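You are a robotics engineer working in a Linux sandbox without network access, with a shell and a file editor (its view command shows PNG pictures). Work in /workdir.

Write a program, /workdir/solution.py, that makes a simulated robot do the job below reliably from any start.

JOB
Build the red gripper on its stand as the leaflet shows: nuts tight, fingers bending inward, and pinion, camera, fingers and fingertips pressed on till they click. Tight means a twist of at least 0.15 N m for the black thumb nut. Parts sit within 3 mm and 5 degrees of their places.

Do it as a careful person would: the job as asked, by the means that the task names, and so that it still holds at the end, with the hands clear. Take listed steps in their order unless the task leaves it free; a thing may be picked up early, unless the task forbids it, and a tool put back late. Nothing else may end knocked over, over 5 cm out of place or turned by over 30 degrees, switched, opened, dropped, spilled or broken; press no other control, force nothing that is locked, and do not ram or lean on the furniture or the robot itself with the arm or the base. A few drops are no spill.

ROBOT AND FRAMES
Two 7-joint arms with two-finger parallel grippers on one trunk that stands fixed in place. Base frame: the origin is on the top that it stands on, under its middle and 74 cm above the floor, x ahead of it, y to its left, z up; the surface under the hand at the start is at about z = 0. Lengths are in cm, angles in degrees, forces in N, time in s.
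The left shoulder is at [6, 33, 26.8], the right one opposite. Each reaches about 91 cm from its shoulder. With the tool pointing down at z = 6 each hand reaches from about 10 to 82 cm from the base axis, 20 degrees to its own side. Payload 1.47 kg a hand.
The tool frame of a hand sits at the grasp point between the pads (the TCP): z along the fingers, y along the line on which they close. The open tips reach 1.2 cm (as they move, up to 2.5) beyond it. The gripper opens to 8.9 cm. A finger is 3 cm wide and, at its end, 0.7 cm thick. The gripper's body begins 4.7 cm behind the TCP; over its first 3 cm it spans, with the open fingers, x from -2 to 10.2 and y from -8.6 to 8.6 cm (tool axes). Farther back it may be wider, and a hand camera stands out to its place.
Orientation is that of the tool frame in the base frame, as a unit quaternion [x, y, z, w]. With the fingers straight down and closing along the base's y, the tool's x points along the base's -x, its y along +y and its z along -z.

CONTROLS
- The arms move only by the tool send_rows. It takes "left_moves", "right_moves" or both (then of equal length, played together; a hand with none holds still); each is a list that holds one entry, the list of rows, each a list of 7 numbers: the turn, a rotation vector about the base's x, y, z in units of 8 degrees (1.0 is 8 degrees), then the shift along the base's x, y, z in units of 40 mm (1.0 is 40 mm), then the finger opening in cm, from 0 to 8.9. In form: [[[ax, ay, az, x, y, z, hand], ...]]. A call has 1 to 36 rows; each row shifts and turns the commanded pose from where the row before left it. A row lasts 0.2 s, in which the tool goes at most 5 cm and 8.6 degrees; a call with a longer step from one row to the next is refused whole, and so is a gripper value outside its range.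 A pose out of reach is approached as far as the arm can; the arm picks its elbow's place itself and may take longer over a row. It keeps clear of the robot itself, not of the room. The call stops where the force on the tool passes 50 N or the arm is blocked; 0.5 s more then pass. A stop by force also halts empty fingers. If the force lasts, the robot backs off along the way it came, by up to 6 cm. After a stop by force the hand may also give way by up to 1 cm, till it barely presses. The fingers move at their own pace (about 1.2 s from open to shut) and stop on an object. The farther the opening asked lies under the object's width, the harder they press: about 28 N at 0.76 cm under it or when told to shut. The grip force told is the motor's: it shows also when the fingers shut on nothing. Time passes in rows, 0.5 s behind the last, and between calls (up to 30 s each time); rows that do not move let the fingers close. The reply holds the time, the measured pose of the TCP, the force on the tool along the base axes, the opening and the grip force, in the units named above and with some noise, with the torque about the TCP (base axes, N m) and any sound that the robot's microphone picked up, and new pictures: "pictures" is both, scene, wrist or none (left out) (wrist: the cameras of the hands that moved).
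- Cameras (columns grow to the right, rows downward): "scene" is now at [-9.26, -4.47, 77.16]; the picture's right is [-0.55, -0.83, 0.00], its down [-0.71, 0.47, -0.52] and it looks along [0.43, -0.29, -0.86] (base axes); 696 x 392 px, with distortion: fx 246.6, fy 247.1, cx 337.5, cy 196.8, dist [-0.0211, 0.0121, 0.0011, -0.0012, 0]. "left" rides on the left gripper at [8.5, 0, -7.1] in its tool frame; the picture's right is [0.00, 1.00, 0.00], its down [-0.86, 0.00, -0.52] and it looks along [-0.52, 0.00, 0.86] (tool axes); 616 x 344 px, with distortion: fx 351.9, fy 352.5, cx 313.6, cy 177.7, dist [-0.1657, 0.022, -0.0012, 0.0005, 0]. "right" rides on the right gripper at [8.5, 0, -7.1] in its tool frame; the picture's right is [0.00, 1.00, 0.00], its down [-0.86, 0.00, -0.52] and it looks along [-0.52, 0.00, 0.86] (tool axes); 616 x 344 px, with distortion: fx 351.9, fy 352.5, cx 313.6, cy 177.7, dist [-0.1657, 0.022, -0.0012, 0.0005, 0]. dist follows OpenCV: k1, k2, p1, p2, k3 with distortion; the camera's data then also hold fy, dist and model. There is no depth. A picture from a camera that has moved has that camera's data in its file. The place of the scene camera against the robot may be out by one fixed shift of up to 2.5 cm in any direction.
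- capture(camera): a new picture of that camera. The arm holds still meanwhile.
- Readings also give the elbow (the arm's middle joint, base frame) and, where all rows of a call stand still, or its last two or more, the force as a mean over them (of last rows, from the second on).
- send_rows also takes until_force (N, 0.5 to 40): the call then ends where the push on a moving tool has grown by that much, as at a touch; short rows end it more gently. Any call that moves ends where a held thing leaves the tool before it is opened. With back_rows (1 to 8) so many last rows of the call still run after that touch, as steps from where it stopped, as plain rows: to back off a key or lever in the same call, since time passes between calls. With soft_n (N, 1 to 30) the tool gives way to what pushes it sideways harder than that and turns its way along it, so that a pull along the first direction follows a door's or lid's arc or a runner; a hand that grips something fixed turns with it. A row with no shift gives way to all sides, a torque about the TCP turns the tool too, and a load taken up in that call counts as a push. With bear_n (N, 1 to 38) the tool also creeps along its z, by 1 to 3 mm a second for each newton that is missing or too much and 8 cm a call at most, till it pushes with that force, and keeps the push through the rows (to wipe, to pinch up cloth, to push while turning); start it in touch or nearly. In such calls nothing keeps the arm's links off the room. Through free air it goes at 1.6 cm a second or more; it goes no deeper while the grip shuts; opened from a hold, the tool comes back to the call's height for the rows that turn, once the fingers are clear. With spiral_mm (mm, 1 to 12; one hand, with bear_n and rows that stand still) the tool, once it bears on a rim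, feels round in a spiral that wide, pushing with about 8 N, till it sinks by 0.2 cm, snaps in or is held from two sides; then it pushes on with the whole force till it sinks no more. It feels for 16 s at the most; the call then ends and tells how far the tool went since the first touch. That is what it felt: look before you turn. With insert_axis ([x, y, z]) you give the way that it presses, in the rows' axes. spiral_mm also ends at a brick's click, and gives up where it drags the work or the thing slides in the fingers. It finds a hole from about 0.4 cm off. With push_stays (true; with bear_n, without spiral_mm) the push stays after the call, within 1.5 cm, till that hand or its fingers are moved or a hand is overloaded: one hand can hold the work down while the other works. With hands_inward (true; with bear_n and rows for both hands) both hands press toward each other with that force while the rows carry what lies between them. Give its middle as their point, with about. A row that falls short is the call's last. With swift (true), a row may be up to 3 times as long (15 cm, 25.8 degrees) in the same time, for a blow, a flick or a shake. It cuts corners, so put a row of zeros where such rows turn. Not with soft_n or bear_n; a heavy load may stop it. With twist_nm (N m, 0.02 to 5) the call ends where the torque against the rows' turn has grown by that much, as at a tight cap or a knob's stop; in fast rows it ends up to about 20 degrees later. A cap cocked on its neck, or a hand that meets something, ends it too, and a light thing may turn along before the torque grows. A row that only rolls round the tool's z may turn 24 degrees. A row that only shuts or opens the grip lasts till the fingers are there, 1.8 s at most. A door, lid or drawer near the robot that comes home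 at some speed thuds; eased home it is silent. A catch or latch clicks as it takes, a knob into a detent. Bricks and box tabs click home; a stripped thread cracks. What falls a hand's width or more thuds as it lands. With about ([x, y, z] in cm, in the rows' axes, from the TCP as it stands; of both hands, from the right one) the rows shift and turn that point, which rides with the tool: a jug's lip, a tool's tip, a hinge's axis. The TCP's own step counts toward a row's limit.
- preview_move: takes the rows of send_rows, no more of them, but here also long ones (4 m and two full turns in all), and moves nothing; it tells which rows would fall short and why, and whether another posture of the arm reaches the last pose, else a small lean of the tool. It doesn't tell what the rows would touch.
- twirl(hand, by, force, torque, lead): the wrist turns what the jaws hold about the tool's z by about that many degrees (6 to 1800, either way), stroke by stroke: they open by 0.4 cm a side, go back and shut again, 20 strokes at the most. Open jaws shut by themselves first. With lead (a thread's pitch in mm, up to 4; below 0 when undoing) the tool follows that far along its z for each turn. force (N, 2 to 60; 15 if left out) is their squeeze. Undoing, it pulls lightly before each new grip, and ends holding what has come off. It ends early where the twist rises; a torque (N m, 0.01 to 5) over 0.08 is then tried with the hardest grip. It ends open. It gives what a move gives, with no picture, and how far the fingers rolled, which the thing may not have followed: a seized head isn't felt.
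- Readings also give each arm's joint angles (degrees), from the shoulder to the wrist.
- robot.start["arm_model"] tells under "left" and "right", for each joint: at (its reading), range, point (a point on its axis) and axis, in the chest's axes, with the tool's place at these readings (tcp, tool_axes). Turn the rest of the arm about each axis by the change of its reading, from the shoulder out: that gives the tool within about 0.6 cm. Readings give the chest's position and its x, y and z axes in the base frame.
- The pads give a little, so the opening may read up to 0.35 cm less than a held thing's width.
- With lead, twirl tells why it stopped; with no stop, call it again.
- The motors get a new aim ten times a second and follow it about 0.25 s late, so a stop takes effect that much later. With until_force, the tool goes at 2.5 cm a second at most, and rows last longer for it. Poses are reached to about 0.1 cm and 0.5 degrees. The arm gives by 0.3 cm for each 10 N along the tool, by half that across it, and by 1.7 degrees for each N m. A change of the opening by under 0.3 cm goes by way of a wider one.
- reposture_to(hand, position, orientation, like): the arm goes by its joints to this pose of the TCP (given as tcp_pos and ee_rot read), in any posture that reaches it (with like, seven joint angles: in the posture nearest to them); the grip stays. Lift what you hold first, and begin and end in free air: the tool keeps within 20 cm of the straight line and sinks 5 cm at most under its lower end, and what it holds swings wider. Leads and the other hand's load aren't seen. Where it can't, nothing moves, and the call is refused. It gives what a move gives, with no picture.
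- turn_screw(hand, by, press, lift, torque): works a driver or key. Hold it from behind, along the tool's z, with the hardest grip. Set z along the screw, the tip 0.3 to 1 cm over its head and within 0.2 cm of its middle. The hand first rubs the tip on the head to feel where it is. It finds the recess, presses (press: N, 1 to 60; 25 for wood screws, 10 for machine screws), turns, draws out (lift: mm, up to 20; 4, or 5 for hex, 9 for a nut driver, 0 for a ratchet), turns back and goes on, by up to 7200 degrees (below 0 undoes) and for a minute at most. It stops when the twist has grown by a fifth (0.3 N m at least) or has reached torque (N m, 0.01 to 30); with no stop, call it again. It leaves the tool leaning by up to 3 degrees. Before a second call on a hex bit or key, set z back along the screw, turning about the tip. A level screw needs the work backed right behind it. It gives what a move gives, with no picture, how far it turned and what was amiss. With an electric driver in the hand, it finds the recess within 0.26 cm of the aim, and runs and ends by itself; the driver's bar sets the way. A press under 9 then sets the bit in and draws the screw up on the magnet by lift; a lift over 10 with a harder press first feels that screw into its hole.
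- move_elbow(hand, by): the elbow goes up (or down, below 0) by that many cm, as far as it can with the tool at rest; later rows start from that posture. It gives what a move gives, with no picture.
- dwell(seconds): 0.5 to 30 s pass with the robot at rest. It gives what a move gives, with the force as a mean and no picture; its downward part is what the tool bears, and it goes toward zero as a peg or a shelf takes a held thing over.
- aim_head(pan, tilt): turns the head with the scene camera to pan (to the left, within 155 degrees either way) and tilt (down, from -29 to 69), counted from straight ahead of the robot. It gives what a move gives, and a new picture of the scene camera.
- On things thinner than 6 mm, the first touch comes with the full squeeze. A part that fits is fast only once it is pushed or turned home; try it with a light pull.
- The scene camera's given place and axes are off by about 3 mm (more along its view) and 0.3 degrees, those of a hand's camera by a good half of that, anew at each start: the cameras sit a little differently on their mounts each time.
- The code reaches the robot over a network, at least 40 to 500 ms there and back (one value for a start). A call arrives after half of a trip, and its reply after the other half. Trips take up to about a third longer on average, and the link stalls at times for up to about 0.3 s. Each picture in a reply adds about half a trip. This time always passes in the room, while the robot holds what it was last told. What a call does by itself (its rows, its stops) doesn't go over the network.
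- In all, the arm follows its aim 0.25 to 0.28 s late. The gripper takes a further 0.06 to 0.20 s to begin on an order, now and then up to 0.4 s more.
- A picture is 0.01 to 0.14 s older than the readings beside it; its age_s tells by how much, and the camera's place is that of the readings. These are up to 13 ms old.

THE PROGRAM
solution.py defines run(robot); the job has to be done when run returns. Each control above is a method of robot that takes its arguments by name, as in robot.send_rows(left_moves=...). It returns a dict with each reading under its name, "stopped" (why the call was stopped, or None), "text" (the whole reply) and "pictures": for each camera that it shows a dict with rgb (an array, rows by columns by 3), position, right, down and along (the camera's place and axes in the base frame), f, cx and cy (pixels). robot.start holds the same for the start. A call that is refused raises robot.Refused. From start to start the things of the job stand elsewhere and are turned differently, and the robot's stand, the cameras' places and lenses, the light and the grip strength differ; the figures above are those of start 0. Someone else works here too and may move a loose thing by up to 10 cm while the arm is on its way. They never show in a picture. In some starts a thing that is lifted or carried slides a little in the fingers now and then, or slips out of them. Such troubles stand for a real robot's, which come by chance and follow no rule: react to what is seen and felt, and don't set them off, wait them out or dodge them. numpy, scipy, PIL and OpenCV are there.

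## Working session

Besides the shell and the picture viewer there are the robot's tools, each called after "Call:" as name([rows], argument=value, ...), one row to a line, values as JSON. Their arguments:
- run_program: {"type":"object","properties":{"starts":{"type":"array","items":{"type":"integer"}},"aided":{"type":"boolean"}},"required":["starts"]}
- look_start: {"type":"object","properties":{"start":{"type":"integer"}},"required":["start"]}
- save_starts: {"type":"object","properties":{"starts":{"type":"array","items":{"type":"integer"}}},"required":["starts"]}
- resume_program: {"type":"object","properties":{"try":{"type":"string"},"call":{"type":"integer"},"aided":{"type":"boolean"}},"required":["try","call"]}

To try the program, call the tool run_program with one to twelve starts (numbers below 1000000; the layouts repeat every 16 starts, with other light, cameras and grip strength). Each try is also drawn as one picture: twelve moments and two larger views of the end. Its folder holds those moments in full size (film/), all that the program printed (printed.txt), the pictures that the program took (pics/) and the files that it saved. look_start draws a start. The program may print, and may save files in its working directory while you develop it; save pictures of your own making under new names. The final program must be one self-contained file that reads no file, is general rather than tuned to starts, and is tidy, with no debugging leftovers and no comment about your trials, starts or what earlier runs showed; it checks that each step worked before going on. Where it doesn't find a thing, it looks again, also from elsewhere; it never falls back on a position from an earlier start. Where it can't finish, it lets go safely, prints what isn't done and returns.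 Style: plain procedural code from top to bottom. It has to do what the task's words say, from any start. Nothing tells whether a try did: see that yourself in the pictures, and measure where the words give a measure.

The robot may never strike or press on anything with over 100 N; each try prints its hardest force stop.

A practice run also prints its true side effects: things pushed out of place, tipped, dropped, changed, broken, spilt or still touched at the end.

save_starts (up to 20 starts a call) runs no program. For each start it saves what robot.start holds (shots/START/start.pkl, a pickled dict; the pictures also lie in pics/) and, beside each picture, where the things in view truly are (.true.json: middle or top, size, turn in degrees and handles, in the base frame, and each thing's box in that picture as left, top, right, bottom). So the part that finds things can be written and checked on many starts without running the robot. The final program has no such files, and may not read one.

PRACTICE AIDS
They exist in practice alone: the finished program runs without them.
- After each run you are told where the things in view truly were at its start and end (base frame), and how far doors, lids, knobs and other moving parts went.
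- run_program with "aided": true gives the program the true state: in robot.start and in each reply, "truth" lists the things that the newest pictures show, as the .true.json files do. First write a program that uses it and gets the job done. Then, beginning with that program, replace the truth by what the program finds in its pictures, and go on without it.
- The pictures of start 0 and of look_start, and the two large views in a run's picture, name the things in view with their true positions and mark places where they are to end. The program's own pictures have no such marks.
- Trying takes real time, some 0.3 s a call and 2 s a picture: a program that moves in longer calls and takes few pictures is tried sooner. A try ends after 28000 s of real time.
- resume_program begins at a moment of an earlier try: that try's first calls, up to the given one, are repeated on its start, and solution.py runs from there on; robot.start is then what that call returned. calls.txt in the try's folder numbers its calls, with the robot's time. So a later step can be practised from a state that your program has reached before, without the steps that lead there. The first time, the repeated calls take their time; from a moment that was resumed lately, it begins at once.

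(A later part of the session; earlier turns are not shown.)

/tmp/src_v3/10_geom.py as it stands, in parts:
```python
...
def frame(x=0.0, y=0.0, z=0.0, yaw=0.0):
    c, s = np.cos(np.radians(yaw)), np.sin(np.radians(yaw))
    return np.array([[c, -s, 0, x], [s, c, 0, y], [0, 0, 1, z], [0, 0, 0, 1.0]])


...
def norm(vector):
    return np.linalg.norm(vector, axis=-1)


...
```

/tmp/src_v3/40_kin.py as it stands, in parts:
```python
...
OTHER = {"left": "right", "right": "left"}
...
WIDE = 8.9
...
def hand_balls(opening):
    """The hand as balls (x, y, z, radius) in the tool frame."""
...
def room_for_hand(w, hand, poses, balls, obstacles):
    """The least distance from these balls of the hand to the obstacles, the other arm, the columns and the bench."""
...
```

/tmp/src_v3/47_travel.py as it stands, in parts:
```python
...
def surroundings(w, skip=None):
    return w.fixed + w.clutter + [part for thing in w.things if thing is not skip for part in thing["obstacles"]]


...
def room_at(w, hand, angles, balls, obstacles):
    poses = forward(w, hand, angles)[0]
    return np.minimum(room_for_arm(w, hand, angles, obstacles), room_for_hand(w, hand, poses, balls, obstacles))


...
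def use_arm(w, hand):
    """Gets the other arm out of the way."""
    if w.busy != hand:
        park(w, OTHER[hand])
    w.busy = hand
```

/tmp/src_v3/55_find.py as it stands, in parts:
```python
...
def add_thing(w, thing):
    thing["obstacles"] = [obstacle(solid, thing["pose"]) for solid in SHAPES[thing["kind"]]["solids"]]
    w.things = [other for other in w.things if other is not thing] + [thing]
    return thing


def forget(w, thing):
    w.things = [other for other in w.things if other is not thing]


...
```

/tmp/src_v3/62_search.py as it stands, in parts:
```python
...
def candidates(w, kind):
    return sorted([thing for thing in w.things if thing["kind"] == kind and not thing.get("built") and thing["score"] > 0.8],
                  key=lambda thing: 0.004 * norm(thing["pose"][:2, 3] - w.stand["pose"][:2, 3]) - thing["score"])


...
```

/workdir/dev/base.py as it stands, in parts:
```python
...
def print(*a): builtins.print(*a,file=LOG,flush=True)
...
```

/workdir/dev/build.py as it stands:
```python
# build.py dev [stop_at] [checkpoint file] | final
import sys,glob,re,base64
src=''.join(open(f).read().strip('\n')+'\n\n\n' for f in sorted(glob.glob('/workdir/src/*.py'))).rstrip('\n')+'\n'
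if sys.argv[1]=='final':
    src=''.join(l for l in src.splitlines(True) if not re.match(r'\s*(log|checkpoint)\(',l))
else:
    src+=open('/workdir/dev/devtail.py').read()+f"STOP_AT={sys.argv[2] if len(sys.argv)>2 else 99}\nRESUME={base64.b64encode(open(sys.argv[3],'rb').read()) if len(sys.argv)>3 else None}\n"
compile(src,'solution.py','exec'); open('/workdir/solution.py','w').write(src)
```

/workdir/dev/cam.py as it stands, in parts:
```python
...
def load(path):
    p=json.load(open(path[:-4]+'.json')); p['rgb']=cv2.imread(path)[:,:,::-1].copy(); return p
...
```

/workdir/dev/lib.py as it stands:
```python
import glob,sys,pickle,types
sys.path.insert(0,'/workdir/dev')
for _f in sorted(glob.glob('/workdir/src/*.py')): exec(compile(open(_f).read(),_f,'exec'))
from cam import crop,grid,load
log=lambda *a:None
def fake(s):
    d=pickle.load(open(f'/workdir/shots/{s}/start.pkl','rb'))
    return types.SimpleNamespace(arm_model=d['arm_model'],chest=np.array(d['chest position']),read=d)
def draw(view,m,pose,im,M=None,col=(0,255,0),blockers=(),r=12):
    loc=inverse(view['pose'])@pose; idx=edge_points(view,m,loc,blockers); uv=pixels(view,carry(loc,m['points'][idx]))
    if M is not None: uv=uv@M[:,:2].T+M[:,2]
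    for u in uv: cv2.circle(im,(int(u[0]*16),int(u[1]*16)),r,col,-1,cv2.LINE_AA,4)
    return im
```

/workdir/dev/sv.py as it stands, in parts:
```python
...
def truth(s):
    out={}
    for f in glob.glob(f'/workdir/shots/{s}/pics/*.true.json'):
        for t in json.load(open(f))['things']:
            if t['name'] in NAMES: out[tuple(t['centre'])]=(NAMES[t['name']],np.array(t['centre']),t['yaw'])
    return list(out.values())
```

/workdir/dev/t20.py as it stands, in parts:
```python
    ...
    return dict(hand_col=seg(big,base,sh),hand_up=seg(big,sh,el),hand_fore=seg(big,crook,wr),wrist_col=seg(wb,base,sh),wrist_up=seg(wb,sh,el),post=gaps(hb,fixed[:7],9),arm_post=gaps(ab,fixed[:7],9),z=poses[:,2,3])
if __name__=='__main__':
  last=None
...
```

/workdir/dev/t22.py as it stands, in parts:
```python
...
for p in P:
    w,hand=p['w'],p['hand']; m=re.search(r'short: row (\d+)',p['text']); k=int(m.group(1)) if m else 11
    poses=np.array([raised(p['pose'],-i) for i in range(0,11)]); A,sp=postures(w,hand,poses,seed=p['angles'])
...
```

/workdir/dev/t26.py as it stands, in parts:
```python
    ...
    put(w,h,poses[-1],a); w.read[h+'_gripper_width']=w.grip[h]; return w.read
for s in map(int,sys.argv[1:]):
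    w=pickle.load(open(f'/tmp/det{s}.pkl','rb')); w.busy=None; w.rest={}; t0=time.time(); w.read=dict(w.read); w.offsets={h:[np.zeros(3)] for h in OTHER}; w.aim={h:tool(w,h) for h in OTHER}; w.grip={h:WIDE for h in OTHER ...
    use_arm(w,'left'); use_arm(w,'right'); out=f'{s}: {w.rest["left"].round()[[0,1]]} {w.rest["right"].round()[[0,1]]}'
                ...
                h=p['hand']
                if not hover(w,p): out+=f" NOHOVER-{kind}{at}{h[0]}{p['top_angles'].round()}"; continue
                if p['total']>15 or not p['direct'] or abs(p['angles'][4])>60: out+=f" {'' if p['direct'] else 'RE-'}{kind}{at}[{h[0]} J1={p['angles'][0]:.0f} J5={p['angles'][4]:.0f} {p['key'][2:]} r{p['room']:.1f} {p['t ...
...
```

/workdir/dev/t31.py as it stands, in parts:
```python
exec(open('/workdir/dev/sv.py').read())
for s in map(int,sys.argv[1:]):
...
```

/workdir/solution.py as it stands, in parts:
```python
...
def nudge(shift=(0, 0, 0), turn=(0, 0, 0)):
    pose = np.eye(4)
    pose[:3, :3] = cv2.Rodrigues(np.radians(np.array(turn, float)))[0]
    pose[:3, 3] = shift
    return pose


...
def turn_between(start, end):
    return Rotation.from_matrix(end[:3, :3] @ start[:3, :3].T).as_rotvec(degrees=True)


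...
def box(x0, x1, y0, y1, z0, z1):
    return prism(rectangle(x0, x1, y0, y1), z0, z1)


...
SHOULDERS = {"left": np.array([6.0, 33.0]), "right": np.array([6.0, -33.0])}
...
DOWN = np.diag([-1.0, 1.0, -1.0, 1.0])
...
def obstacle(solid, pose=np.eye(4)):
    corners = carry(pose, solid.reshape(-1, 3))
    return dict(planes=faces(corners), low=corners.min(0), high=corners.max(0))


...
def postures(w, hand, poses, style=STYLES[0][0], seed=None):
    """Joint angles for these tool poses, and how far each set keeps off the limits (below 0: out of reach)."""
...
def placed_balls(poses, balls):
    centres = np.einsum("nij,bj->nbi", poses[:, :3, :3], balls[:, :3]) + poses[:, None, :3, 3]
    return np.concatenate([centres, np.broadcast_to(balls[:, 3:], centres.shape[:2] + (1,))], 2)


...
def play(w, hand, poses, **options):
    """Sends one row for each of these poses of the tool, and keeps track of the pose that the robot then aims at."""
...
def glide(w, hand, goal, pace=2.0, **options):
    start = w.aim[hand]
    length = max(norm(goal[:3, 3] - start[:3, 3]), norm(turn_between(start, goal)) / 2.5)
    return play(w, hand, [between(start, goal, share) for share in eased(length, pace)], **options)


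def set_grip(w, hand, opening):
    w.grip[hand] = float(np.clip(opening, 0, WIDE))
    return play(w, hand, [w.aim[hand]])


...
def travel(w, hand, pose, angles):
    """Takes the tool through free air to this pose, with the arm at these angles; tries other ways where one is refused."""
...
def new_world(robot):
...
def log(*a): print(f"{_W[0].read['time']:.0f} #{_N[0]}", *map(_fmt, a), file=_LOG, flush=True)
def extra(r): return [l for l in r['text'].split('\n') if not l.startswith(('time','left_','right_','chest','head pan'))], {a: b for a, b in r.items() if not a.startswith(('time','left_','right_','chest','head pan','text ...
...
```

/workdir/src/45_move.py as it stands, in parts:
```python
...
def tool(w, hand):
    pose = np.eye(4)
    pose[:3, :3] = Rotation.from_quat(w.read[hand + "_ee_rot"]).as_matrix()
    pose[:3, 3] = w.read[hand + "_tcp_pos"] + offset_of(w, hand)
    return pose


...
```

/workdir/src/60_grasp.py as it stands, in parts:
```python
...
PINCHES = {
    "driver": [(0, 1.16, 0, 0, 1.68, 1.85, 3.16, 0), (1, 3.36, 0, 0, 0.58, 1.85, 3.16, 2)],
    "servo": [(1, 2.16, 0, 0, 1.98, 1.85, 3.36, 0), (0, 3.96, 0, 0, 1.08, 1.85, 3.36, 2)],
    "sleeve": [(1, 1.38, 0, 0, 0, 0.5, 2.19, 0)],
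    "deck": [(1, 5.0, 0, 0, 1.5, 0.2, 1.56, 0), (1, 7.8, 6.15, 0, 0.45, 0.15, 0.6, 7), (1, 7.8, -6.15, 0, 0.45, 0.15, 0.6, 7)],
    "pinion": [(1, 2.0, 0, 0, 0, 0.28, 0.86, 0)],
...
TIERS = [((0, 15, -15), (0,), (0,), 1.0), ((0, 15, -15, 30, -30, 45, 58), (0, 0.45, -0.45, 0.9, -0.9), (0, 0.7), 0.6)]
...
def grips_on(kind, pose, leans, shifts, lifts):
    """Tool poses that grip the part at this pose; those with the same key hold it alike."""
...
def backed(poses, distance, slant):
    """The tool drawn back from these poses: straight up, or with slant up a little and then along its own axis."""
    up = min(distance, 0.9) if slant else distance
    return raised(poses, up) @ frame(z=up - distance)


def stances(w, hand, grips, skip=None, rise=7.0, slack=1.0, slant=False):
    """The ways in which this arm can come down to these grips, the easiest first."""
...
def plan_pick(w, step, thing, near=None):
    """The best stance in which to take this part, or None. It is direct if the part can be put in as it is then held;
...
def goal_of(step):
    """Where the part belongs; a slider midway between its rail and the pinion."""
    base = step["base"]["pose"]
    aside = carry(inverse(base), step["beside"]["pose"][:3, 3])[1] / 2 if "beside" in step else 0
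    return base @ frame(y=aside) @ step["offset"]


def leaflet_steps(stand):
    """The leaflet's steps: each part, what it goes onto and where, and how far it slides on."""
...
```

View /workdir/v/m11.png

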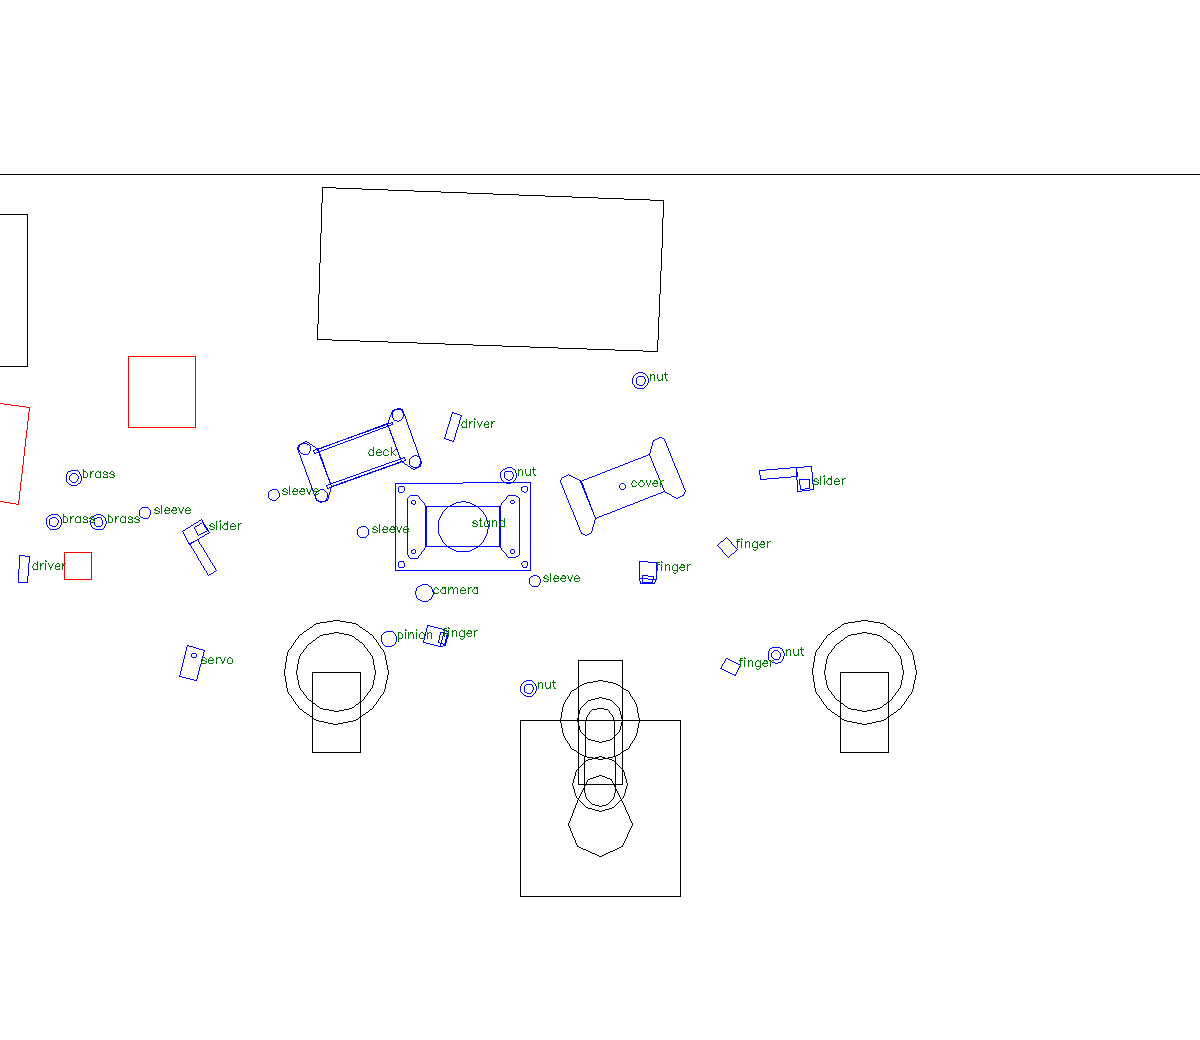

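View /workdir/v/m15.png

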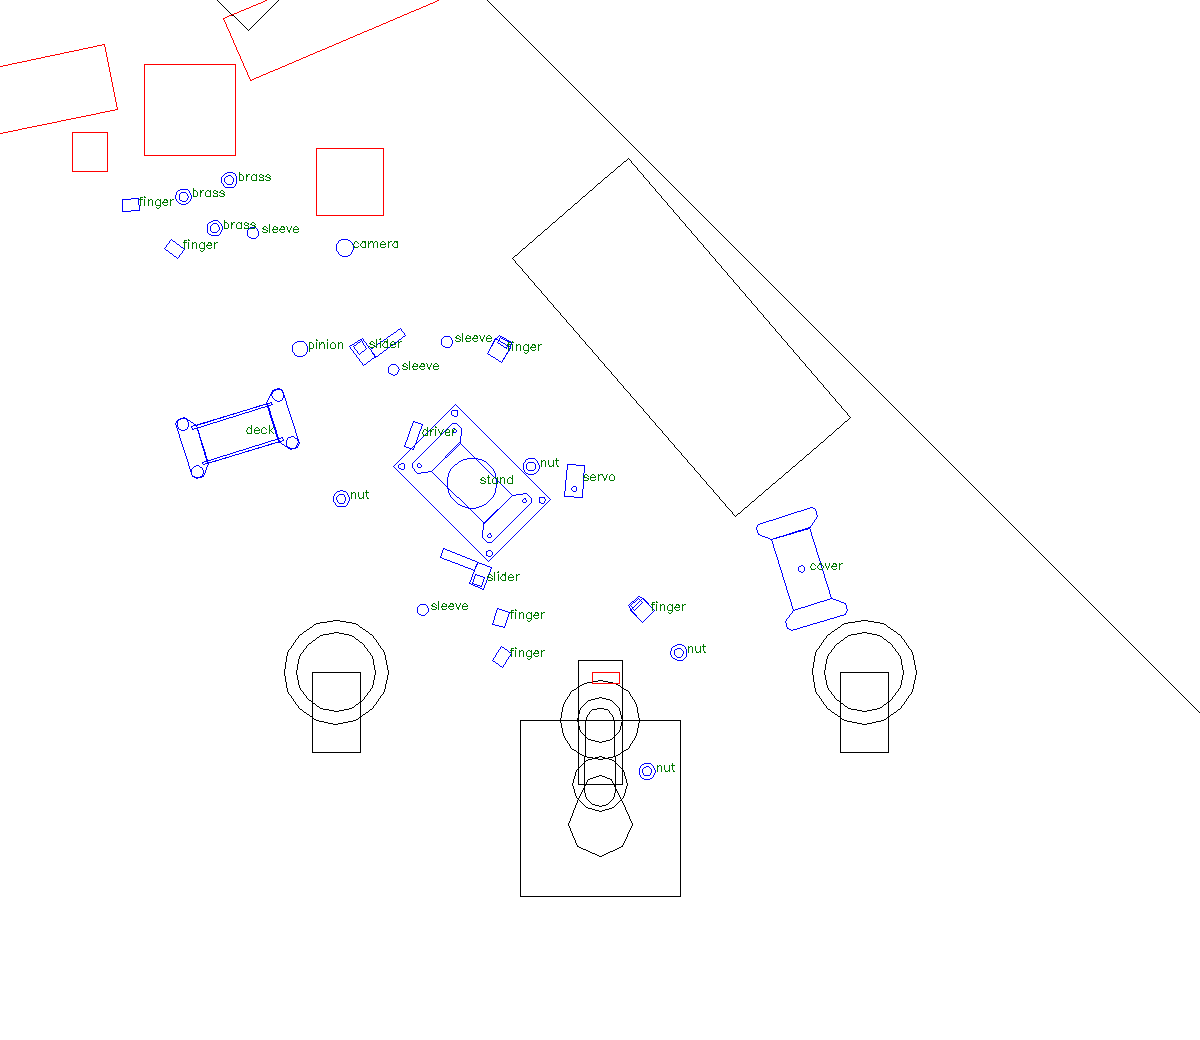

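```bash
cd /workdir && cat > dev/t32.py <<'EOF'
src=open('/workdir/dev/t26.py').read()
exec(src[:src.index('for s in map')])
def prep(s,upto):
    w=pickle.load(open(f'/tmp/det{s}.pkl','rb')); w.busy=None; w.rest={}; w.read=dict(w.read); w.offsets={h:[np.zeros(3)] for h in OTHER}; w.aim={h:tool(w,h) for h in OTHER}; w.grip={h:WIDE for h in OTHER}; w.calibrated=set(OTHER)
    use_arm(w,'left'); use_arm(w,'right'); steps=leaflet_steps(w.stand)
    for step in steps[:upto]:
        L=candidates(w,step['kind'])
        if L: forget(w,L[0])
        step.update(pose=goal_of(step),built=True); add_thing(w,step)
    return w,steps
if __name__=='__main__' and len(sys.argv)==1:
    w,steps=prep(11,7); step=steps[7]; t=candidates(w,'pinion')[0]; print(t['pose'][:3,3], [x for x in truth(11) if x[0]=='pinion'])
    near=[o for o in w.things if not o.get('built') and o is not t and norm(o['pose'][:3,3]-t['pose'][:3,3])<12]
    print([(o['kind'],o['pose'][:2,3]) for o in near])
    all_=w.things
    for rem in ([],near[:1],near[1:2],near):
        w.things=[o for o in all_ if all(o is not r for r in rem)]
        t0=time.time(); p=plan_pick(w,step,t); print([r['kind'] for r in rem], p and (p['hand'],p['key'],p['angles'],p['room'],p['total'],p['direct'],p['tilt']),time.time()-t0)
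    w,steps=prep(15,14); step=steps[14]; t=candidates(w,'nut')[0]; print(t['pose'][:3,3])
    for tier,(leans,shifts,lifts,slack) in enumerate(TIERS):
        g=grips_on('nut',t['pose'],leans,shifts,lifts)
        for h in OTHER:
            st=stances(w,h,g,t,slack=slack,slant=True); print(tier,h,len(st))
            for p in st[:6]: print('   ',p['key'],p['angles'].round(),p['top_angles'].round(),p['top'][:3,3],p['rise'],round(p['room'],2),round(p['cost'],1), room_at(w,h,p['top_angles'][None],hand_balls(3),surroundings(w)))
EOF
python3 dev/t32.py
```

```text
[10.13 26.38  0.  ] [('pinion', array([10.3, 26.1,  0.5]), -155.0)]
[('camera', array([15.87, 21.94])), ('finger', array([10.49, 20.73]))]
[] None 0.5824887752532959
['camera'] None 0.16497039794921875
['finger'] None 0.1767561435699463
['camera', 'finger'] None 0.16739511489868164
[-6.43 -5.89  0.  ]
0 left 0
0 right 4
    (0, 0, -15, 0, 0) [ 109.  -10.    0.  171.  -48.    9. -108.] [ 120.  -35.    0.  174.  -18.   30. -130.] [-6.61 -7.67 10.43] 7.0 0.68 13.9 [1.95]
    (0, 0, -15, 0, 0) [113. -10.   0. 169. -46.  14. -92.] [ 125.  -36.    0.  170.  -20.   39. -110.] [-7.24 -8.04 12.36] 9.0 0.55 13.8 [1.98]
    (0, 0, -15, 0, 0) [ 107.  -10.    0.  173.  -40.    3. -132.] [ 117.  -37.    0.  176.  -10.   27. -154.] [-6.14 -7.65 10.43] 7.0 0.68 14.5 [2.03]
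    (0, 0, 15, 0, 0) [107. -10.   0. 173. -40.   3.  47.] [117. -37.   0. 176. -10.  27.  26.] [-6.14 -7.65 10.43] 7.0 0.31 19.1 [0.31]
1 left 45
    (0, 0, -30, 0, 0) [ 61.  37.  45. 113. -14.  69.  34.] [ 62.  34.  45. 104. -10.  79.  32.] [-5.86 -9.38  9.94] 7.0 1.27 15.9 [1.15]
    (0, 0, 30, 0, 0) [  61.   37.   45.  113.  -14.   69. -146.] [  62.   34.   45.  104.  -10.   79. -148.] [-5.86 -9.38  9.94] 7.0 1.27 16.1 [1.16]
    (0, 0, -30, -0.45, 0) [ 61.  36.  45. 114. -13.  68.  34.] [ 62.  33.  45. 105. -10.  79.  31.] [-5.92 -8.99  9.94] 7.0 1.11 16.5 [1.48]
    (0, 0, -30, 0, 0) [ 65.  39.  45. 110. -20.  73.  26.] [ 67.  36.  45. 100. -16.  83.  23.] [-6.78 -9.41  9.94] 7.0 1.12 16.5 [2.71]
    (0, 0, -30, 0.45, 0) [ 61.  38.  45. 112. -14.  69.  34.] [ 62.  35.  45. 103. -11.  80.  32.] [-5.8  -9.76  9.94] 7.0 1.43 17.1 [0.83]
    (0, 0, -30, 0.45, 0) [ 65.  39.  45. 109. -20.  74.  26.] [ 68.  37.  45.  99. -17.  84.  24.] [-6.82 -9.79  9.94] 7.0 1.38 17.1 [2.96]
1 right 86
    (0, 0, -15, 0, 0) [ 109.  -10.    0.  171.  -48.    9. -108.] [ 120.  -35.    0.  174.  -18.   30. -130.] [-6.61 -7.67 10.43] 7.0 0.68 13.9 [1.95]
    (0, 0, -15, 0, 0) [113. -10.   0. 169. -46.  14. -92.] [ 125.  -36.    0.  170.  -20.   39. -110.] [-7.24 -8.04 12.36] 9.0 0.55 13.8 [1.98]
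    (0, 0, -15, 0.45, 0) [114. -11.   0. 169. -46.  15. -91.] [ 124.  -32.    0.  171.  -22.   34. -108.] [-7.21 -7.97 10.43] 7.0 0.89 14.3 [1.9]
    (0, 0, -15, -0.45, 0) [ 109.  -10.    0.  170.  -48.    8. -109.] [ 121.  -39.    0.  173.  -15.   35. -132.] [-6.62 -7.75 12.36] 9.0 0.56 14.4 [2.04]
    (0, 0, -15, 0, 0) [ 107.  -10.    0.  173.  -40.    3. -132.] [ 117.  -37.    0.  176.  -10.   27. -154.] [-6.14 -7.65 10.43] 7.0 0.68 14.5 [2.03]
    (0, 0, -15, 0.45, 0) [ 110.  -11.    0.  172.  -48.    9. -108.] [ 121.  -36.    0.  175.  -18.   30. -129.] [-6.65 -8.1  10.43] 7.0 0.86 14.6 [2.39]
```

```bash
cd /workdir && cat > dev/t33.py <<'EOF'
import sys; sys.argv=sys.argv+['x']
exec(open('/workdir/dev/t32.py').read())
w,steps=prep(11,7); step=steps[7]; t=candidates(w,'pinion')[0]
t['pose']=frame(10.3,26.1); add_thing(w,t)
near=[o for o in w.things if not o.get('built') and o is not t and norm(o['pose'][:3,3]-t['pose'][:3,3])<12]
all_=w.things
for bottom in (0.28,0.15):
  PINCHES['pinion']=[(1, 2.0, 0, 0, 0, bottom, 0.86, 0)]
  for rem in ([],near[:1],near[1:2],near):
    w.things=[o for o in all_ if all(o is not r for r in rem)]
    t0=time.time(); p=plan_pick(w,step,t); print(bottom,[r['kind'] for r in rem], p and (p['hand'],p['key'],p['angles'],p['room'],p['total'],p['direct'],p['tilt']),time.time()-t0)
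    for lean in (15,30,38,45,52,58,65):
        g=grips_on('pinion',t['pose'],(lean,-lean),(0,0.45,-0.45,0.9,-0.9),(0,))
        if not g: print('   lean',lean,'no grips'); continue
        poses=np.array([x['pose'] for x in g]); obs=surroundings(w,t)
        r=np.min([room_for_hand(w,'right',backed(poses,d,True),hand_balls(2.6),obs) for d in (0,0.9,1.8,3,5,7)],0)
        k=r.argmax(); print('   lean',lean,len(g),r.max().round(2),g[k]['key'],poses[k][:3,2].round(2),(r>0.08).sum())
EOF
python3 dev/t33.py; grep -h REFUSED runs/01[3-7]*/log.txt | cut -c1-220 | sed -E 's/^[0-9]+ #[0-9]+ //' | sort | uniq -c | sort -rn | head -20
```

```text
0.28 [] None 0.583561897277832
   lean 15 144 -2.42 (0, 0, -15, 0, 0) [ 0.07  0.25 -0.97] 0
   lean 30 48 -0.52 (0, 0, -30, -0.45, 0) [-0.25  0.43 -0.87] 0
   lean 38 48 -0.56 (0, 0, -38, -0.45, 0) [-0.31  0.53 -0.79] 0
   lean 45 96 -0.87 (0, 0, -45, -0.45, 0) [-0.35  0.61 -0.71] 0
   lean 52 96 -0.73 (0, 0, 52, 0, 0) [-0.39  0.68 -0.62] 0
   lean 58 96 -0.8 (0, 0, 58, 0, 0) [-0.42  0.73 -0.53] 0
   lean 65 144 -0.93 (0, 0, 65, 0.45, 0) [ 0.45  0.78 -0.42] 0
0.28 ['camera'] None 0.1757495403289795
   lean 15 144 -2.42 (0, 0, -15, 0, 0) [ 0.07  0.25 -0.97] 0
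   lean 30 48 -0.52 (0, 0, -30, -0.45, 0) [-0.25  0.43 -0.87] 0
   lean 38 48 -0.56 (0, 0, -38, -0.45, 0) [-0.31  0.53 -0.79] 0
   lean 45 96 -0.87 (0, 0, -45, -0.45, 0) [-0.35  0.61 -0.71] 0
   lean 52 96 -0.73 (0, 0, 52, 0, 0) [-0.39  0.68 -0.62] 0
   lean 58 96 -0.8 (0, 0, 58, 0, 0) [-0.42  0.73 -0.53] 0
   lean 65 144 -0.93 (0, 0, 65, 0.45, 0) [ 0.45  0.78 -0.42] 0
0.28 ['finger'] None 0.19049429893493652
   lean 15 144 -2.42 (0, 0, -15, 0, 0) [ 0.07  0.25 -0.97] 0
   lean 30 48 -0.52 (0, 0, -30, -0.45, 0) [-0.25  0.43 -0.87] 0
   lean 38 48 -0.36 (0, 0, -38, -0.45, 0) [-0.31  0.53 -0.79] 0
   lean 45 96 -0.35 (0, 0, -45, 0, 0) [-0.18  0.68 -0.71] 0
   lean 52 96 0.19 (0, 0, 52, 0, 0) [-0.39  0.68 -0.62] 1
   lean 58 96 0.01 (0, 0, 58, 0, 0) [-0.22  0.82 -0.53] 0
   lean 65 144 0.28 (0, 0, 65, 0, 0) [-0.23  0.88 -0.42] 2
0.28 ['camera', 'finger'] None 0.18278145790100098
   lean 15 144 -2.42 (0, 0, -15, 0, 0) [ 0.07  0.25 -0.97] 0
   lean 30 48 -0.52 (0, 0, -30, -0.45, 0) [-0.25  0.43 -0.87] 0
   lean 38 48 -0.36 (0, 0, -38, -0.45, 0) [-0.31  0.53 -0.79] 0
   lean 45 96 -0.35 (0, 0, -45, 0, 0) [-0.18  0.68 -0.71] 0
   lean 52 96 0.19 (0, 0, 52, 0, 0) [-0.39  0.68 -0.62] 1
   lean 58 96 0.01 (0, 0, 58, 0, 0) [-0.22  0.82 -0.53] 0
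   lean 65 144 0.28 (0, 0, 65, 0, 0) [-0.23  0.88 -0.42] 2
0.15 [] None 0.24438881874084473
   lean 15 192 -2.17 (0, 0, -15, 0.45, 0) [ 0.07  0.25 -0.97] 0
   lean 30 96 -0.13 (0, 0, -30, 0, 0) [-0.25  0.43 -0.87] 0
   lean 38 96 -0.63 (0, 0, -38, 0, 0) [-0.31  0.53 -0.79] 0
   lean 45 96 -0.87 (0, 0, -45, -0.45, 0) [-0.35  0.61 -0.71] 0
   lean 52 96 -0.73 (0, 0, 52, 0, 0) [-0.39  0.68 -0.62] 0
   lean 58 144 -0.89 (0, 0, 58, 0, 0) [-0.42  0.73 -0.53] 0
   lean 65 144 -0.96 (0, 0, 65, 0.45, 0) [ 0.45  0.78 -0.42] 0
0.15 ['camera'] None 0.2281649112701416
   lean 15 192 -2.17 (0, 0, -15, 0.45, 0) [ 0.07  0.25 -0.97] 0
   lean 30 96 -0.13 (0, 0, -30, 0, 0) [-0.25  0.43 -0.87] 0
   lean 38 96 -0.63 (0, 0, -38, 0, 0) [-0.31  0.53 -0.79] 0
   lean 45 96 -0.87 (0, 0, -45, -0.45, 0) [-0.35  0.61 -0.71] 0
   lean 52 96 -0.73 (0, 0, 52, 0, 0) [-0.39  0.68 -0.62] 0
   lean 58 144 -0.89 (0, 0, 58, 0, 0) [-0.42  0.73 -0.53] 0
   lean 65 144 -0.96 (0, 0, 65, 0.45, 0) [ 0.45  0.78 -0.42] 0
0.15 ['finger'] None 0.2523233890533447
   lean 15 192 -2.17 (0, 0, -15, 0.45, 0) [ 0.07  0.25 -0.97] 0
   lean 30 96 -0.13 (0, 0, -30, 0, 0) [-0.25  0.43 -0.87] 0
   lean 38 96 -0.1 (0, 0, -38, 0, 0) [-0.31  0.53 -0.79] 0
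   lean 45 96 -0.35 (0, 0, -45, 0, 0) [-0.18  0.68 -0.71] 0
   lean 52 96 0.19 (0, 0, 52, 0, 0) [-0.39  0.68 -0.62] 1
   lean 58 144 0.01 (0, 0, 58, 0, 0) [-0.22  0.82 -0.53] 0
   lean 65 144 0.28 (0, 0, 65, 0, 0) [-0.23  0.88 -0.42] 2
0.15 ['camera', 'finger'] None 0.22206974029541016
   lean 15 192 -2.17 (0, 0, -15, 0.45, 0) [ 0.07  0.25 -0.97] 0
   lean 30 96 -0.13 (0, 0, -30, 0, 0) [-0.25  0.43 -0.87] 0
   lean 38 96 -0.1 (0, 0, -38, 0, 0) [-0.31  0.53 -0.79] 0
   lean 45 96 -0.35 (0, 0, -45, 0, 0) [-0.18  0.68 -0.71] 0
   lean 52 96 0.19 (0, 0, 52, 0, 0) [-0.39  0.68 -0.62] 1
   lean 58 144 0.01 (0, 0, 58, 0, 0) [-0.22  0.82 -0.53] 0
   lean 65 144 0.28 (0, 0, 65, 0, 0) [-0.23  0.88 -0.42] 2
     91 REFUSED reposture_to it found no way there; nothing moved
```

```bash
cd /workdir && head -c 2500 dev/x3.py; echo ------; head -c 2500 dev/x4.py; echo -----; head -c 1500 dev/x5.py; echo; ls runs/013_start0 runs/014_start1 runs/015_start1; grep -h "fall short\|fell short" runs/01[3-7]*/texts.txt runs/01[3-7]*/log.txt | sed -E 's/.*(f[ae]ll short)/\1/' | cut -c1-200 | sort | uniq -c | sort -rn | head
```

```text
import pickle, time
def run(robot):
    w = new_world(robot); rec=[]; prev=[]
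    rng=np.random.default_rng(int(abs(robot.start['left_wrist_force'][0]*1000+robot.start['right_torque'][1]*1e5+sum(robot.start['left_tcp_pos'])*100)))
    w.fixed+= [obstacle(box(46,300,-300,300,0,28)),obstacle(box(72,300,-300,300,0,300))]
    w.clutter=[obstacle(box(-100,300,-300,300,0,9.8))]
    global jump
    _jump=jump
    def jump(w,hand,pose,angles):
        a=joints(w,hand); ok=_jump(w,hand,pose,angles)
        rec.append(dict(hand=hand,start=a,like=np.array(angles),ok=ok,end=joints(w,hand),other=joints(w,OTHER[hand]),stopped=w.read['stopped'],t=w.read['time'],last=False)); return ok
    for hand,until in (('left',230),('right',460)):
        use_arm(w,hand); set_grip(w,hand,3.0); n=0
        while w.read['time']<until and n<4000:
            n+=1
            if n%40==1: region=rng.choice(4,p=[.3,.3,.15,.25]); st=rng.integers(1,5) if region==1 else 0
            c,r=[(SHOULDERS[hand],(13,25)),(SHOULDERS[hand],(9,20)),(SHOULDERS[OTHER[hand]],(8,18)),((0,0),(6,17))][region]
            a=rng.uniform(-2,2); p=np.array(c)+rng.uniform(*r)*np.array([np.cos(a),np.sin(a)])
            pose=frame(*p,rng.uniform(13,15),rng.uniform(0,360))@DOWN@nudge(turn=(0,rng.choice([0,0,0,15,-15,30,45,57]),0))
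            ang,spare=postures(w,hand,pose,STYLES[st])
            if spare[0]<3 or room_at(w,hand,ang,hand_balls(3.0),surroundings(w))[0]<0.1: continue
            k=len(rec); ok=travel(w,hand,pose,ang[0])
            if len(rec)>k: rec[-1]['last']=bool(np.allclose(rec[-1]['like'],ang[0]))
            n+=4
            if ok:
                shift=pose[:3,2]*0 + [0,0,-1]
                rows=[[0,0,0,0,0,-0.25,3.0]]*10
                try: t=robot.preview_move(**{hand+'_moves':[rows]})['text']
                except Exception as e: t='EXC '+str(e)
                prev.append(dict(hand=hand,angles=joints(w,hand),pose=pose,text=t))
    pickle.dump(dict(rec=rec,prev=prev,arm_model=w.arm_model,chest=w.chest),open('x3.pkl','wb'))
    print(len(rec),sum(r['ok'] for r in rec),len(prev))
------
def run(robot):
    w, steps, _N[0], _ = pickle.loads(zlib.decompress(base64.b64decode(RESUME))); w.robot = robot; w.read.update(robot.start); _W[0] = w
    h='left'; w.aim[h]=tool(w,h); w.grip[h]=0
    def go(a):
        a=np.array(a,float); P=forward(w,h,a)[0][0]; ok=jump(w,h,P,a); log(ok,a,P[:3,3],'tilt',180-tilt_of(P),'now',joints(w,h)); return ok
    a0=joints(w,h)
    a=np.array([30,-20,0,130,170,-60,-132.]); go(a)
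    for j6 in (-45,-30,-15,0,15):
        b=a.copy(); b[5]=j6; go(b)
    go(a)
    for b in ([30,-20,0,130,130,-50,-100],[30,-20,0,130,100,-30,-70],[30,-20,0,130,85,0,-50],[30,-20,0,130,0,60,40]): go(b)
    go(a)
    # by rows: tilt till the wrist is straight, then ask for the other posture
    b=a.copy(); b[5]=-4; P=forward(w,h,b)[0][0]; glide(w,h,P); log('rows',joints(w,h),w.read['stopped'])
    c=joints(w,h); c[4]-=170; c[6]+=170; c[5]*=-1; log(jump(w,h,tool(w,h),c),joints(w,h))
    go([30,-20,0,130,0,60,40])
    log('END')
-----
_insert=insert; _done=[]
def insert(w, step):
    if step['kind']=='slider' and not _done:
        _done.append(1); base=step['offset'].copy(); hand=w.held['hand']
        for dy in (0.10,0.15,0.21,0.05,0.0,-0.04,-0.08,-0.12):
            step['offset']=base@frame(0,dy); step['slides']=5
            seat=line_up(w,step); w.heard=''
            left=sink(w,step,seat,0.55,2)
            v=look(w,hand); sight_stand(w,v)
            log('PROBE',dy,'left',left,'part in deck',(inverse(step['base']['pose'])@v['tool']@w.held['in_hand'])[:3,3],yaw_of(inverse(step['base']['pose'])@v['tool']@w.held['in_hand']))
            glide(w,hand,raised(w.aim[hand],3.5-left),1.0)
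        step['offset']=base
    return _insert(w,step)

runs/013_start0:
calls.txt
film
film.png
pics
printed.txt
solution.py
x3.pkl

runs/014_start1:
calls.txt
cp0_36.pkl
film
film.png
log.txt
pics
printed.txt
solution.py
texts.txt
views.pkl

runs/015_start1:
calls.txt
film
film.png
log.txt
printed.txt
solution.py
texts.txt
views.pkl
```

```bash
cd /workdir && cat > dev/t34.py <<'EOF'
exec(open('/workdir/dev/sv.py').read())
import collections,re
C=collections.Counter(); rows=[]
for f in glob.glob('/workdir/runs/013_*/x3.pkl'):
    d=pickle.load(open(f,'rb'))
    for p in d['prev']:
        t=p['text']; C[re.sub(r'[\d.]+','N',t)[:230]]+=1
        m=re.search(r'row (\d+)',t)
        rows.append((p,t))
for k,v in C.most_common(12): print(v,k)
for p,t in rows:
    if 'short' in t: print(p['hand'],p['pose'][:3,3],p['pose'][:3,2],t[:300].replace('\n',' | '))
EOF
python3 dev/t34.py | head -50
```

```text
525 every row is in reach
6 right hand would fall short: row N (row N: joint N, N at its end (N is at the shoulder); short by N cm and N degrees; another posture of the arm reaches the last pose)
5 left hand would fall short: row N, N, N, N (row N: the arm would meet the robot's body; short by N cm and N degrees; no clear posture reaches the last pose from here)
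4 left hand would fall short: row N, N, N (row N: the arm would meet the robot's body; short by N cm and N degrees; no clear posture reaches the last pose from here)
3 left hand would fall short: row N, N (row N: the arm would meet the robot's body; short by N cm and N degrees; no clear posture reaches the last pose from here; it does with the tool turned by [-N, N, -N] degrees about the base ax
3 left hand would fall short: row N, N, N, N, N (row N: the arm would meet the robot's body; short by N cm and N degrees; no clear posture reaches the last pose from here)
2 left hand would fall short: row N, N (row N: joint N, N at its end (N is at the shoulder); short by N cm and N degrees; another posture of the arm reaches the last pose)
2 right hand would fall short: row N (row N: the arm would meet the robot's body; short by N cm and N degrees; no clear posture reaches the last pose from here; it does with the tool turned by [N, N, -N] degrees about the base axes)
2 left hand would fall short: row N, N (row N: the arm would meet the robot's body; short by N cm and N degrees; no clear posture reaches the last pose from here; it does with the tool turned by [-N, N, N] degrees about the base axe
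2 left hand would fall short: row N, N, N, N, N, N (row N: the arm would meet the robot's body; short by N cm and N degrees; another posture of the arm reaches the last pose)
2 right hand would fall short: row N, N, N (row N: joint N, N at its end (N is at the shoulder); short by N cm and N degrees; another posture of the arm reaches the last pose)
2 left hand would fall short: row N, N, N, N (row N: joint N, N at its end (N is at the shoulder); short by N cm and N degrees; another posture of the arm reaches the last pose)
left [ 5.82 -2.52 13.52] [ 0.  0. -1.] left hand would fall short: row 7, 8, 9, 10 (row 7: the arm would meet the robot's body; short by 1.0 cm and 0.0 degrees; no clear posture reaches the last pose from here)
left [12.73 17.8  14.02] [ 0.  0. -1.] left hand would fall short: row 9, 10 (row 9: joint 2, 4 at its end (1 is at the shoulder); short by 0.8 cm and 0.0 degrees; another posture of the arm reaches the last pose)
right [  2.01 -14.85  14.35] [-0.02 -0.26 -0.97] right hand would fall short: row 10 (row 10: the arm would meet the robot's body; short by 0.6 cm and 0.0 degrees; no clear posture reaches the last pose from here; it does with the tool turned by [1.0, 14.0, -4.0] degrees about the base axes)
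left [ 3.16  9.27 13.53] [ 0.  0. -1.] left hand would fall short: row 9, 10 (row 9: the arm would meet the robot's body; short by 0.4 cm and 0.0 degrees; no clear posture reaches the last pose from here; it does with the tool turned by [-14.0, 5.0, 0.0] degrees about the base axes)
left [11.28 50.55 14.  ] [ 0.  0. -1.] left hand would fall short: row 5, 6, 7, 8, 9, 10 (row 5: the arm would meet the robot's body; short by 0.6 cm and 0.0 degrees; another posture of the arm reaches the last pose)
left [24.88 31.61 13.59] [ 0.  0. -1.] left hand would fall short: row 8, 10 (row 8: joint 4, 7 at its end (1 is at the shoulder); short by 1.1 cm and 0.0 degrees; another posture of the arm reaches the last pose)
left [ 6.6  48.88 14.8 ] [ 0.  0. -1.] left hand would fall short: row 9 (row 9: joint 2, 4 at its end (1 is at the shoulder); short by 1.1 cm and 0.0 degrees; another posture of the arm reaches the last pose)
right [ 16.78 -21.12  15.  ] [ 0.  0. -1.] right hand would fall short: row 9 (row 9: joint 2, 4 at its end (1 is at the shoulder); short by 0.7 cm and 0.0 degrees; another posture of the arm reaches the last pose)
right [  7.23 -48.55  14.89] [ 0.  0. -1.] right hand would fall short: row 8, 9, 10 (row 8: joint 2, 4 at its end (1 is at the shoulder); short by 0.7 cm and 0.0 degrees; another posture of the arm reaches the last pose)
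right [ 19.72 -34.2   14.67] [-0.02  0.26 -0.97] right hand would fall short: row 9, 10 (row 9: joint 2, 4 at its end (1 is at the shoulder); short by 1.1 cm and 0.0 degrees; no clear posture reaches the last pose from here; it does with the tool turned by [-11.0, 9.0, 3.0] degrees about the base axes)
left [19.83 38.74 13.9 ] [ 0.  0. -1.] left hand would fall short: row 6, 7, 8, 9 (row 6: joint 2, 4 at its end (1 is at the shoulder); short by 0.6 cm and 0.0 degrees; another posture of the arm reaches the last pose)
left [ 6.47  1.62 13.9 ] [ 0.  0. -1.] left hand would fall short: row 7, 8, 9, 10 (row 7: the arm would meet the robot's body; short by 0.7 cm and 0.0 degrees; no clear posture reaches the last pose from here)
left [ 7.25  3.45 14.14] [-0.1  -0.24 -0.97] left hand would fall short: row 8, 9, 10 (row 8: the arm would meet the robot's body; short by 1.0 cm and 0.0 degrees; no clear posture reaches the last pose from here; it does with the tool turned by [14.0, -6.0, 0.0] degrees about the base axes)
left [ 6.34 -7.66 14.07] [ 0.07 -0.25 -0.97] left hand would fall short: row 9, 10 (row 9: the arm would meet the robot's body; short by 0.9 cm and 0.0 degrees; no clear posture reaches the last pose from here; it does with the tool turned by [-4.0, 14.0, -4.0] degrees about the base axes)
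right [ 13.99 -26.32  14.68] [-0.14 -0.83 -0.54] right hand would fall short: row 3, 5, 6, 7, 8, 9, 10 (row 3: the arm would meet the robot's body; short by 0.5 cm and 0.0 degrees; no clear posture reaches the last pose from here)
right [ 19.24 -29.23  13.49] [ 0.29 -0.79 -0.54] right hand would fall short: row 7, 8, 9, 10 (row 7: the arm would meet the robot's body; short by 0.9 cm and 0.0 degrees; no clear posture reaches the last pose from here; it does with the tool turned by [-12.0, 2.0, -9.0] degrees about the base axes)
left [-1.07 49.44 14.1 ] [ 0.  0. -1.] left hand would fall short: row 6, 7, 8, 9, 10 (row 6: the arm would meet the robot's body; short by 0.9 cm and 0.0 degrees; another posture of the arm reaches the last pose)
left [ 6.5  -4.2  14.42] [ 0.  0. -1.] left hand would fall short: row 7, 8, 9, 10 (row 7: the arm would meet the robot's body; short by 0.6 cm and 0.0 degrees; no clear posture reaches the last pose from here)
left [-0.45 -6.58 14.  ] [-0.71 -0.03 -0.71] left hand would fall short: row 6, 7, 8, 9, 10 (row 6: the arm would meet the robot's body; short by 0.7 cm and 0.0 degrees; no clear posture reaches the last pose from here)
left [ 2.53 -5.6  14.39] [ 0.  0. -1.] left hand would fall short: row 4, 5, 6, 7, 8, 9, 10 (row 4: the arm would meet the robot's body; short by 1.0 cm and 0.0 degrees; no clear posture reaches the last pose from here)
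left [ 7.37  0.28 14.7 ] [-0.49  0.1  -0.87] left hand would fall short: row 9, 10 (row 9: the arm would meet the robot's body; short by 1.0 cm and 0.0 degrees; no clear posture reaches the last pose from here; it does with the tool turned by [-22.0, -17.0, 11.0] degrees about the base axes)
left [19.37 40.83 13.14] [ 0.  0. -1.] left hand would fall short: row 6, 7, 8, 9 (row 6: joint 2, 4 at its end (1 is at the shoulder); short by 0.5 cm and 0.0 degrees; another posture of the arm reaches the last pose)
left [ 6.41  1.56 14.72] [ 0.  0. -1.] left hand would fall short: row 3, 4, 5, 6, 7, 8, 9, 10 (row 3: the arm would meet the robot's body; short by 1.0 cm and 0.0 degrees; no clear posture reaches the last pose from here)
left [-2.42  9.98 13.11] [-0.5   0.06 -0.87] left hand would fall short: row 8, 9, 10 (row 8: the arm would meet the robot's body; short by 0.7 cm and 0.0 degrees; no clear posture reaches the last pose from here; it does with the tool turned by [-13.0, 2.0, 8.0] degrees about the base axes)
left [ 4.42 -5.5  14.67] [-0.78 -0.32 -0.54] left hand would fall short: row 8, 9, 10 (row 8: the arm would meet the robot's body; short by 1.0 cm and 0.0 degrees; no clear posture reaches the last pose from here)
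left [ 4.75  8.24 13.09] [ 0.  0. -1.] left hand would fall short: row 9, 10 (row 9: the arm would meet the robot's body; short by 0.8 cm and 0.0 degrees; no clear posture reaches the last pose from here; it does with the tool turned by [-11.0, -11.0, 0.0] degrees about the base axes)
left [ 9.65  2.92 13.57] [ 0.48 -0.13 -0.87] left hand would fall short: row 9, 10 (row 9: the arm would meet the robot's body; short by 0.8 cm and 0.0 degrees; no clear posture reaches the last pose from here; it does with the tool turned by [-13.0, 3.0, -8.0] degrees about the base axes)
left [ 6.36 -2.01 14.17] [ 0.  0. -1.] left hand would fall short: row 7, 8, 9, 10 (row 7: the arm would meet the robot's body; short by 0.4 cm and 0.0 degrees; no clear posture reaches the last pose from here)
left [ 1.21  6.1  13.08] [ 0.  0. -1.] left hand would fall short: row 3, 4, 5, 6, 7, 8, 9, 10 (row 3: the arm would meet the robot's body; short by 0.8 cm and 0.0 degrees; no clear posture reaches the last pose from here)
left [ 5.43  4.59 13.99] [-0.67 -0.24 -0.71] left hand would fall short: row 8, 9, 10 (row 8: the arm would meet the robot's body; short by 1.0 cm and 0.0 degrees; no clear posture reaches the last pose from here)
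left [ 4.8   5.07 13.32] [-0.61  0.58 -0.54] left hand would fall short: row 6, 7, 8, 9, 10 (row 6: the arm would meet the robot's body; short by 0.4 cm and 0.0 degrees; no clear posture reaches the last pose from here)
left [ 0.11 -9.17 14.53] [-0.25 -0.05 -0.97] left hand would fall short: row 10 (row 10: the arm would meet the robot's body; short by 1.0 cm and 0.0 degrees; no clear posture reaches the last pose from here; it does with the tool turned by [8.0, 12.0, -3.0] degrees about the base axes)
right [ 22.62 -23.62  13.42] [ 0.  0. -1.] right hand would fall short: row 6, 7, 8, 9, 10 (row 6: the arm would meet the robot's body; short by 0.7 cm and 0.0 degrees; another posture of the arm reaches the last pose)
left [14.34 17.71 13.51] [ 0.25 -0.06 -0.97] left hand would fall short: row 9, 10 (row 9: the arm would meet the robot's body; short by 0.9 cm and 0.0 degrees; another posture of the arm reaches the last pose)
left [ 6.59  9.03 14.3 ] [ 0.  0. -1.] left hand would fall short: row 8, 9, 10 (row 8: the arm would meet the robot's body; short by 0.5 cm and 0.0 degrees; no clear posture reaches the last pose from here; it does with the tool turned by [-14.0, -5.0, 0.0] degrees about the base axes)
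left [-0.78 10.21 13.26] [-0.46  0.19 -0.87] left hand would fall short: row 8, 9, 10 (row 8: the arm would meet the robot's body; short by 0.5 cm and 0.0 degrees; no clear posture reaches the last pose from here; it does with the tool turned by [-12.0, 5.0, 8.0] degrees about the base axes)
left [ 6.42  3.55 14.96] [-0.18 -0.19 -0.97] left hand would fall short: row 9, 10 (row 9: the arm would meet the robot's body; short by 1.0 cm and 0.0 degrees; no clear posture reaches the last pose from here; it does with the tool turned by [11.0, -10.0, 0.0] degrees about the base axes)
left [ 6.91  5.12 14.29] [ 0.24 -0.11 -0.97] left hand would fall short: row 9, 10 (row 9: the arm would meet the robot's body; short by 0.6 cm and 0.0 degrees; no clear posture reaches the last pose from here; it does with the tool turned by [-13.0, 6.0, -4.0] degrees about the base axes)Exception ignored on flushing sys.stdout:
BrokenPipeError: [Errno 32] Broken pipe
```

```bash
cd /workdir && cat > dev/x6.py <<'EOF'

def run(robot):
    w = new_world(robot); _W[0]=w
    w.fixed+= [obstacle(box(46,300,-300,300,0,28)),obstacle(box(68,300,-300,300,0,300)), obstacle(box(18,30,8,26,0,9.8))]
    w.clutter=[obstacle(box(-100,300,-300,300,0,5.9))]
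    h='right'; use_arm(w,h); set_grip(w,h,2.6); C=SHOULDERS['left']
    for bearing in (-60,-85):
      d=frame(yaw=bearing)[:3,0]
      for lean,turn in ((0,180),(15,0),(-15,180),(30,0),(-30,180),(45,0),(58,0)):
        mk=lambda r,z: frame(*(C+r*d[:2]),z,bearing+turn)@DOWN@nudge(turn=(0,lean,0))
        if (mk(10,0)[:3,2]@d)>0.01: lean=-lean
        pose=mk(15,9.5); ang,spare=postures(w,h,pose)
        if spare[0]<3 or not travel(w,h,pose,ang[0]): log('skip',bearing,lean,turn,spare); continue
        poses=[mk(r,9.5) for r in np.arange(14.75,5.9,-0.25)]
        legs=list(zip([w.aim[h],*poses],poses)); rows=[[*turn_between(a,b)/8,*(b[:3,3]-a[:3,3])/4,2.6] for a,b in legs]
        t=robot.preview_move(right_moves=[np.array(rows).tolist()])['text']
        r=play(w,h,poses,until_force=3); P=tool(w,h)
        B=placed_balls(P[None],hand_balls(2.6))[0]; g=norm(B[:,:2]-C)-B[:,3]; small=B[:,3]<=0.7
        log(bearing,lean,turn,'cam',P[:3,0],'r',norm(P[:2,3]-C),'z',P[2,3],'small',g[small].min(),'big',g[~small].min(),hand_balls(2.6)[~small][g[~small].argmin()],r['stopped'],w.read[h+'_wrist_force'],extra(r)[0],'|| PREVIEW',t[:60],t[t.find('('):][:110])
        w.aim[h]=P; glide(w,h,pose)
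    log('END')
EOF
python3 dev/build.py dev && cat dev/x6.py >> solution.py
```

```text
(no output)
```

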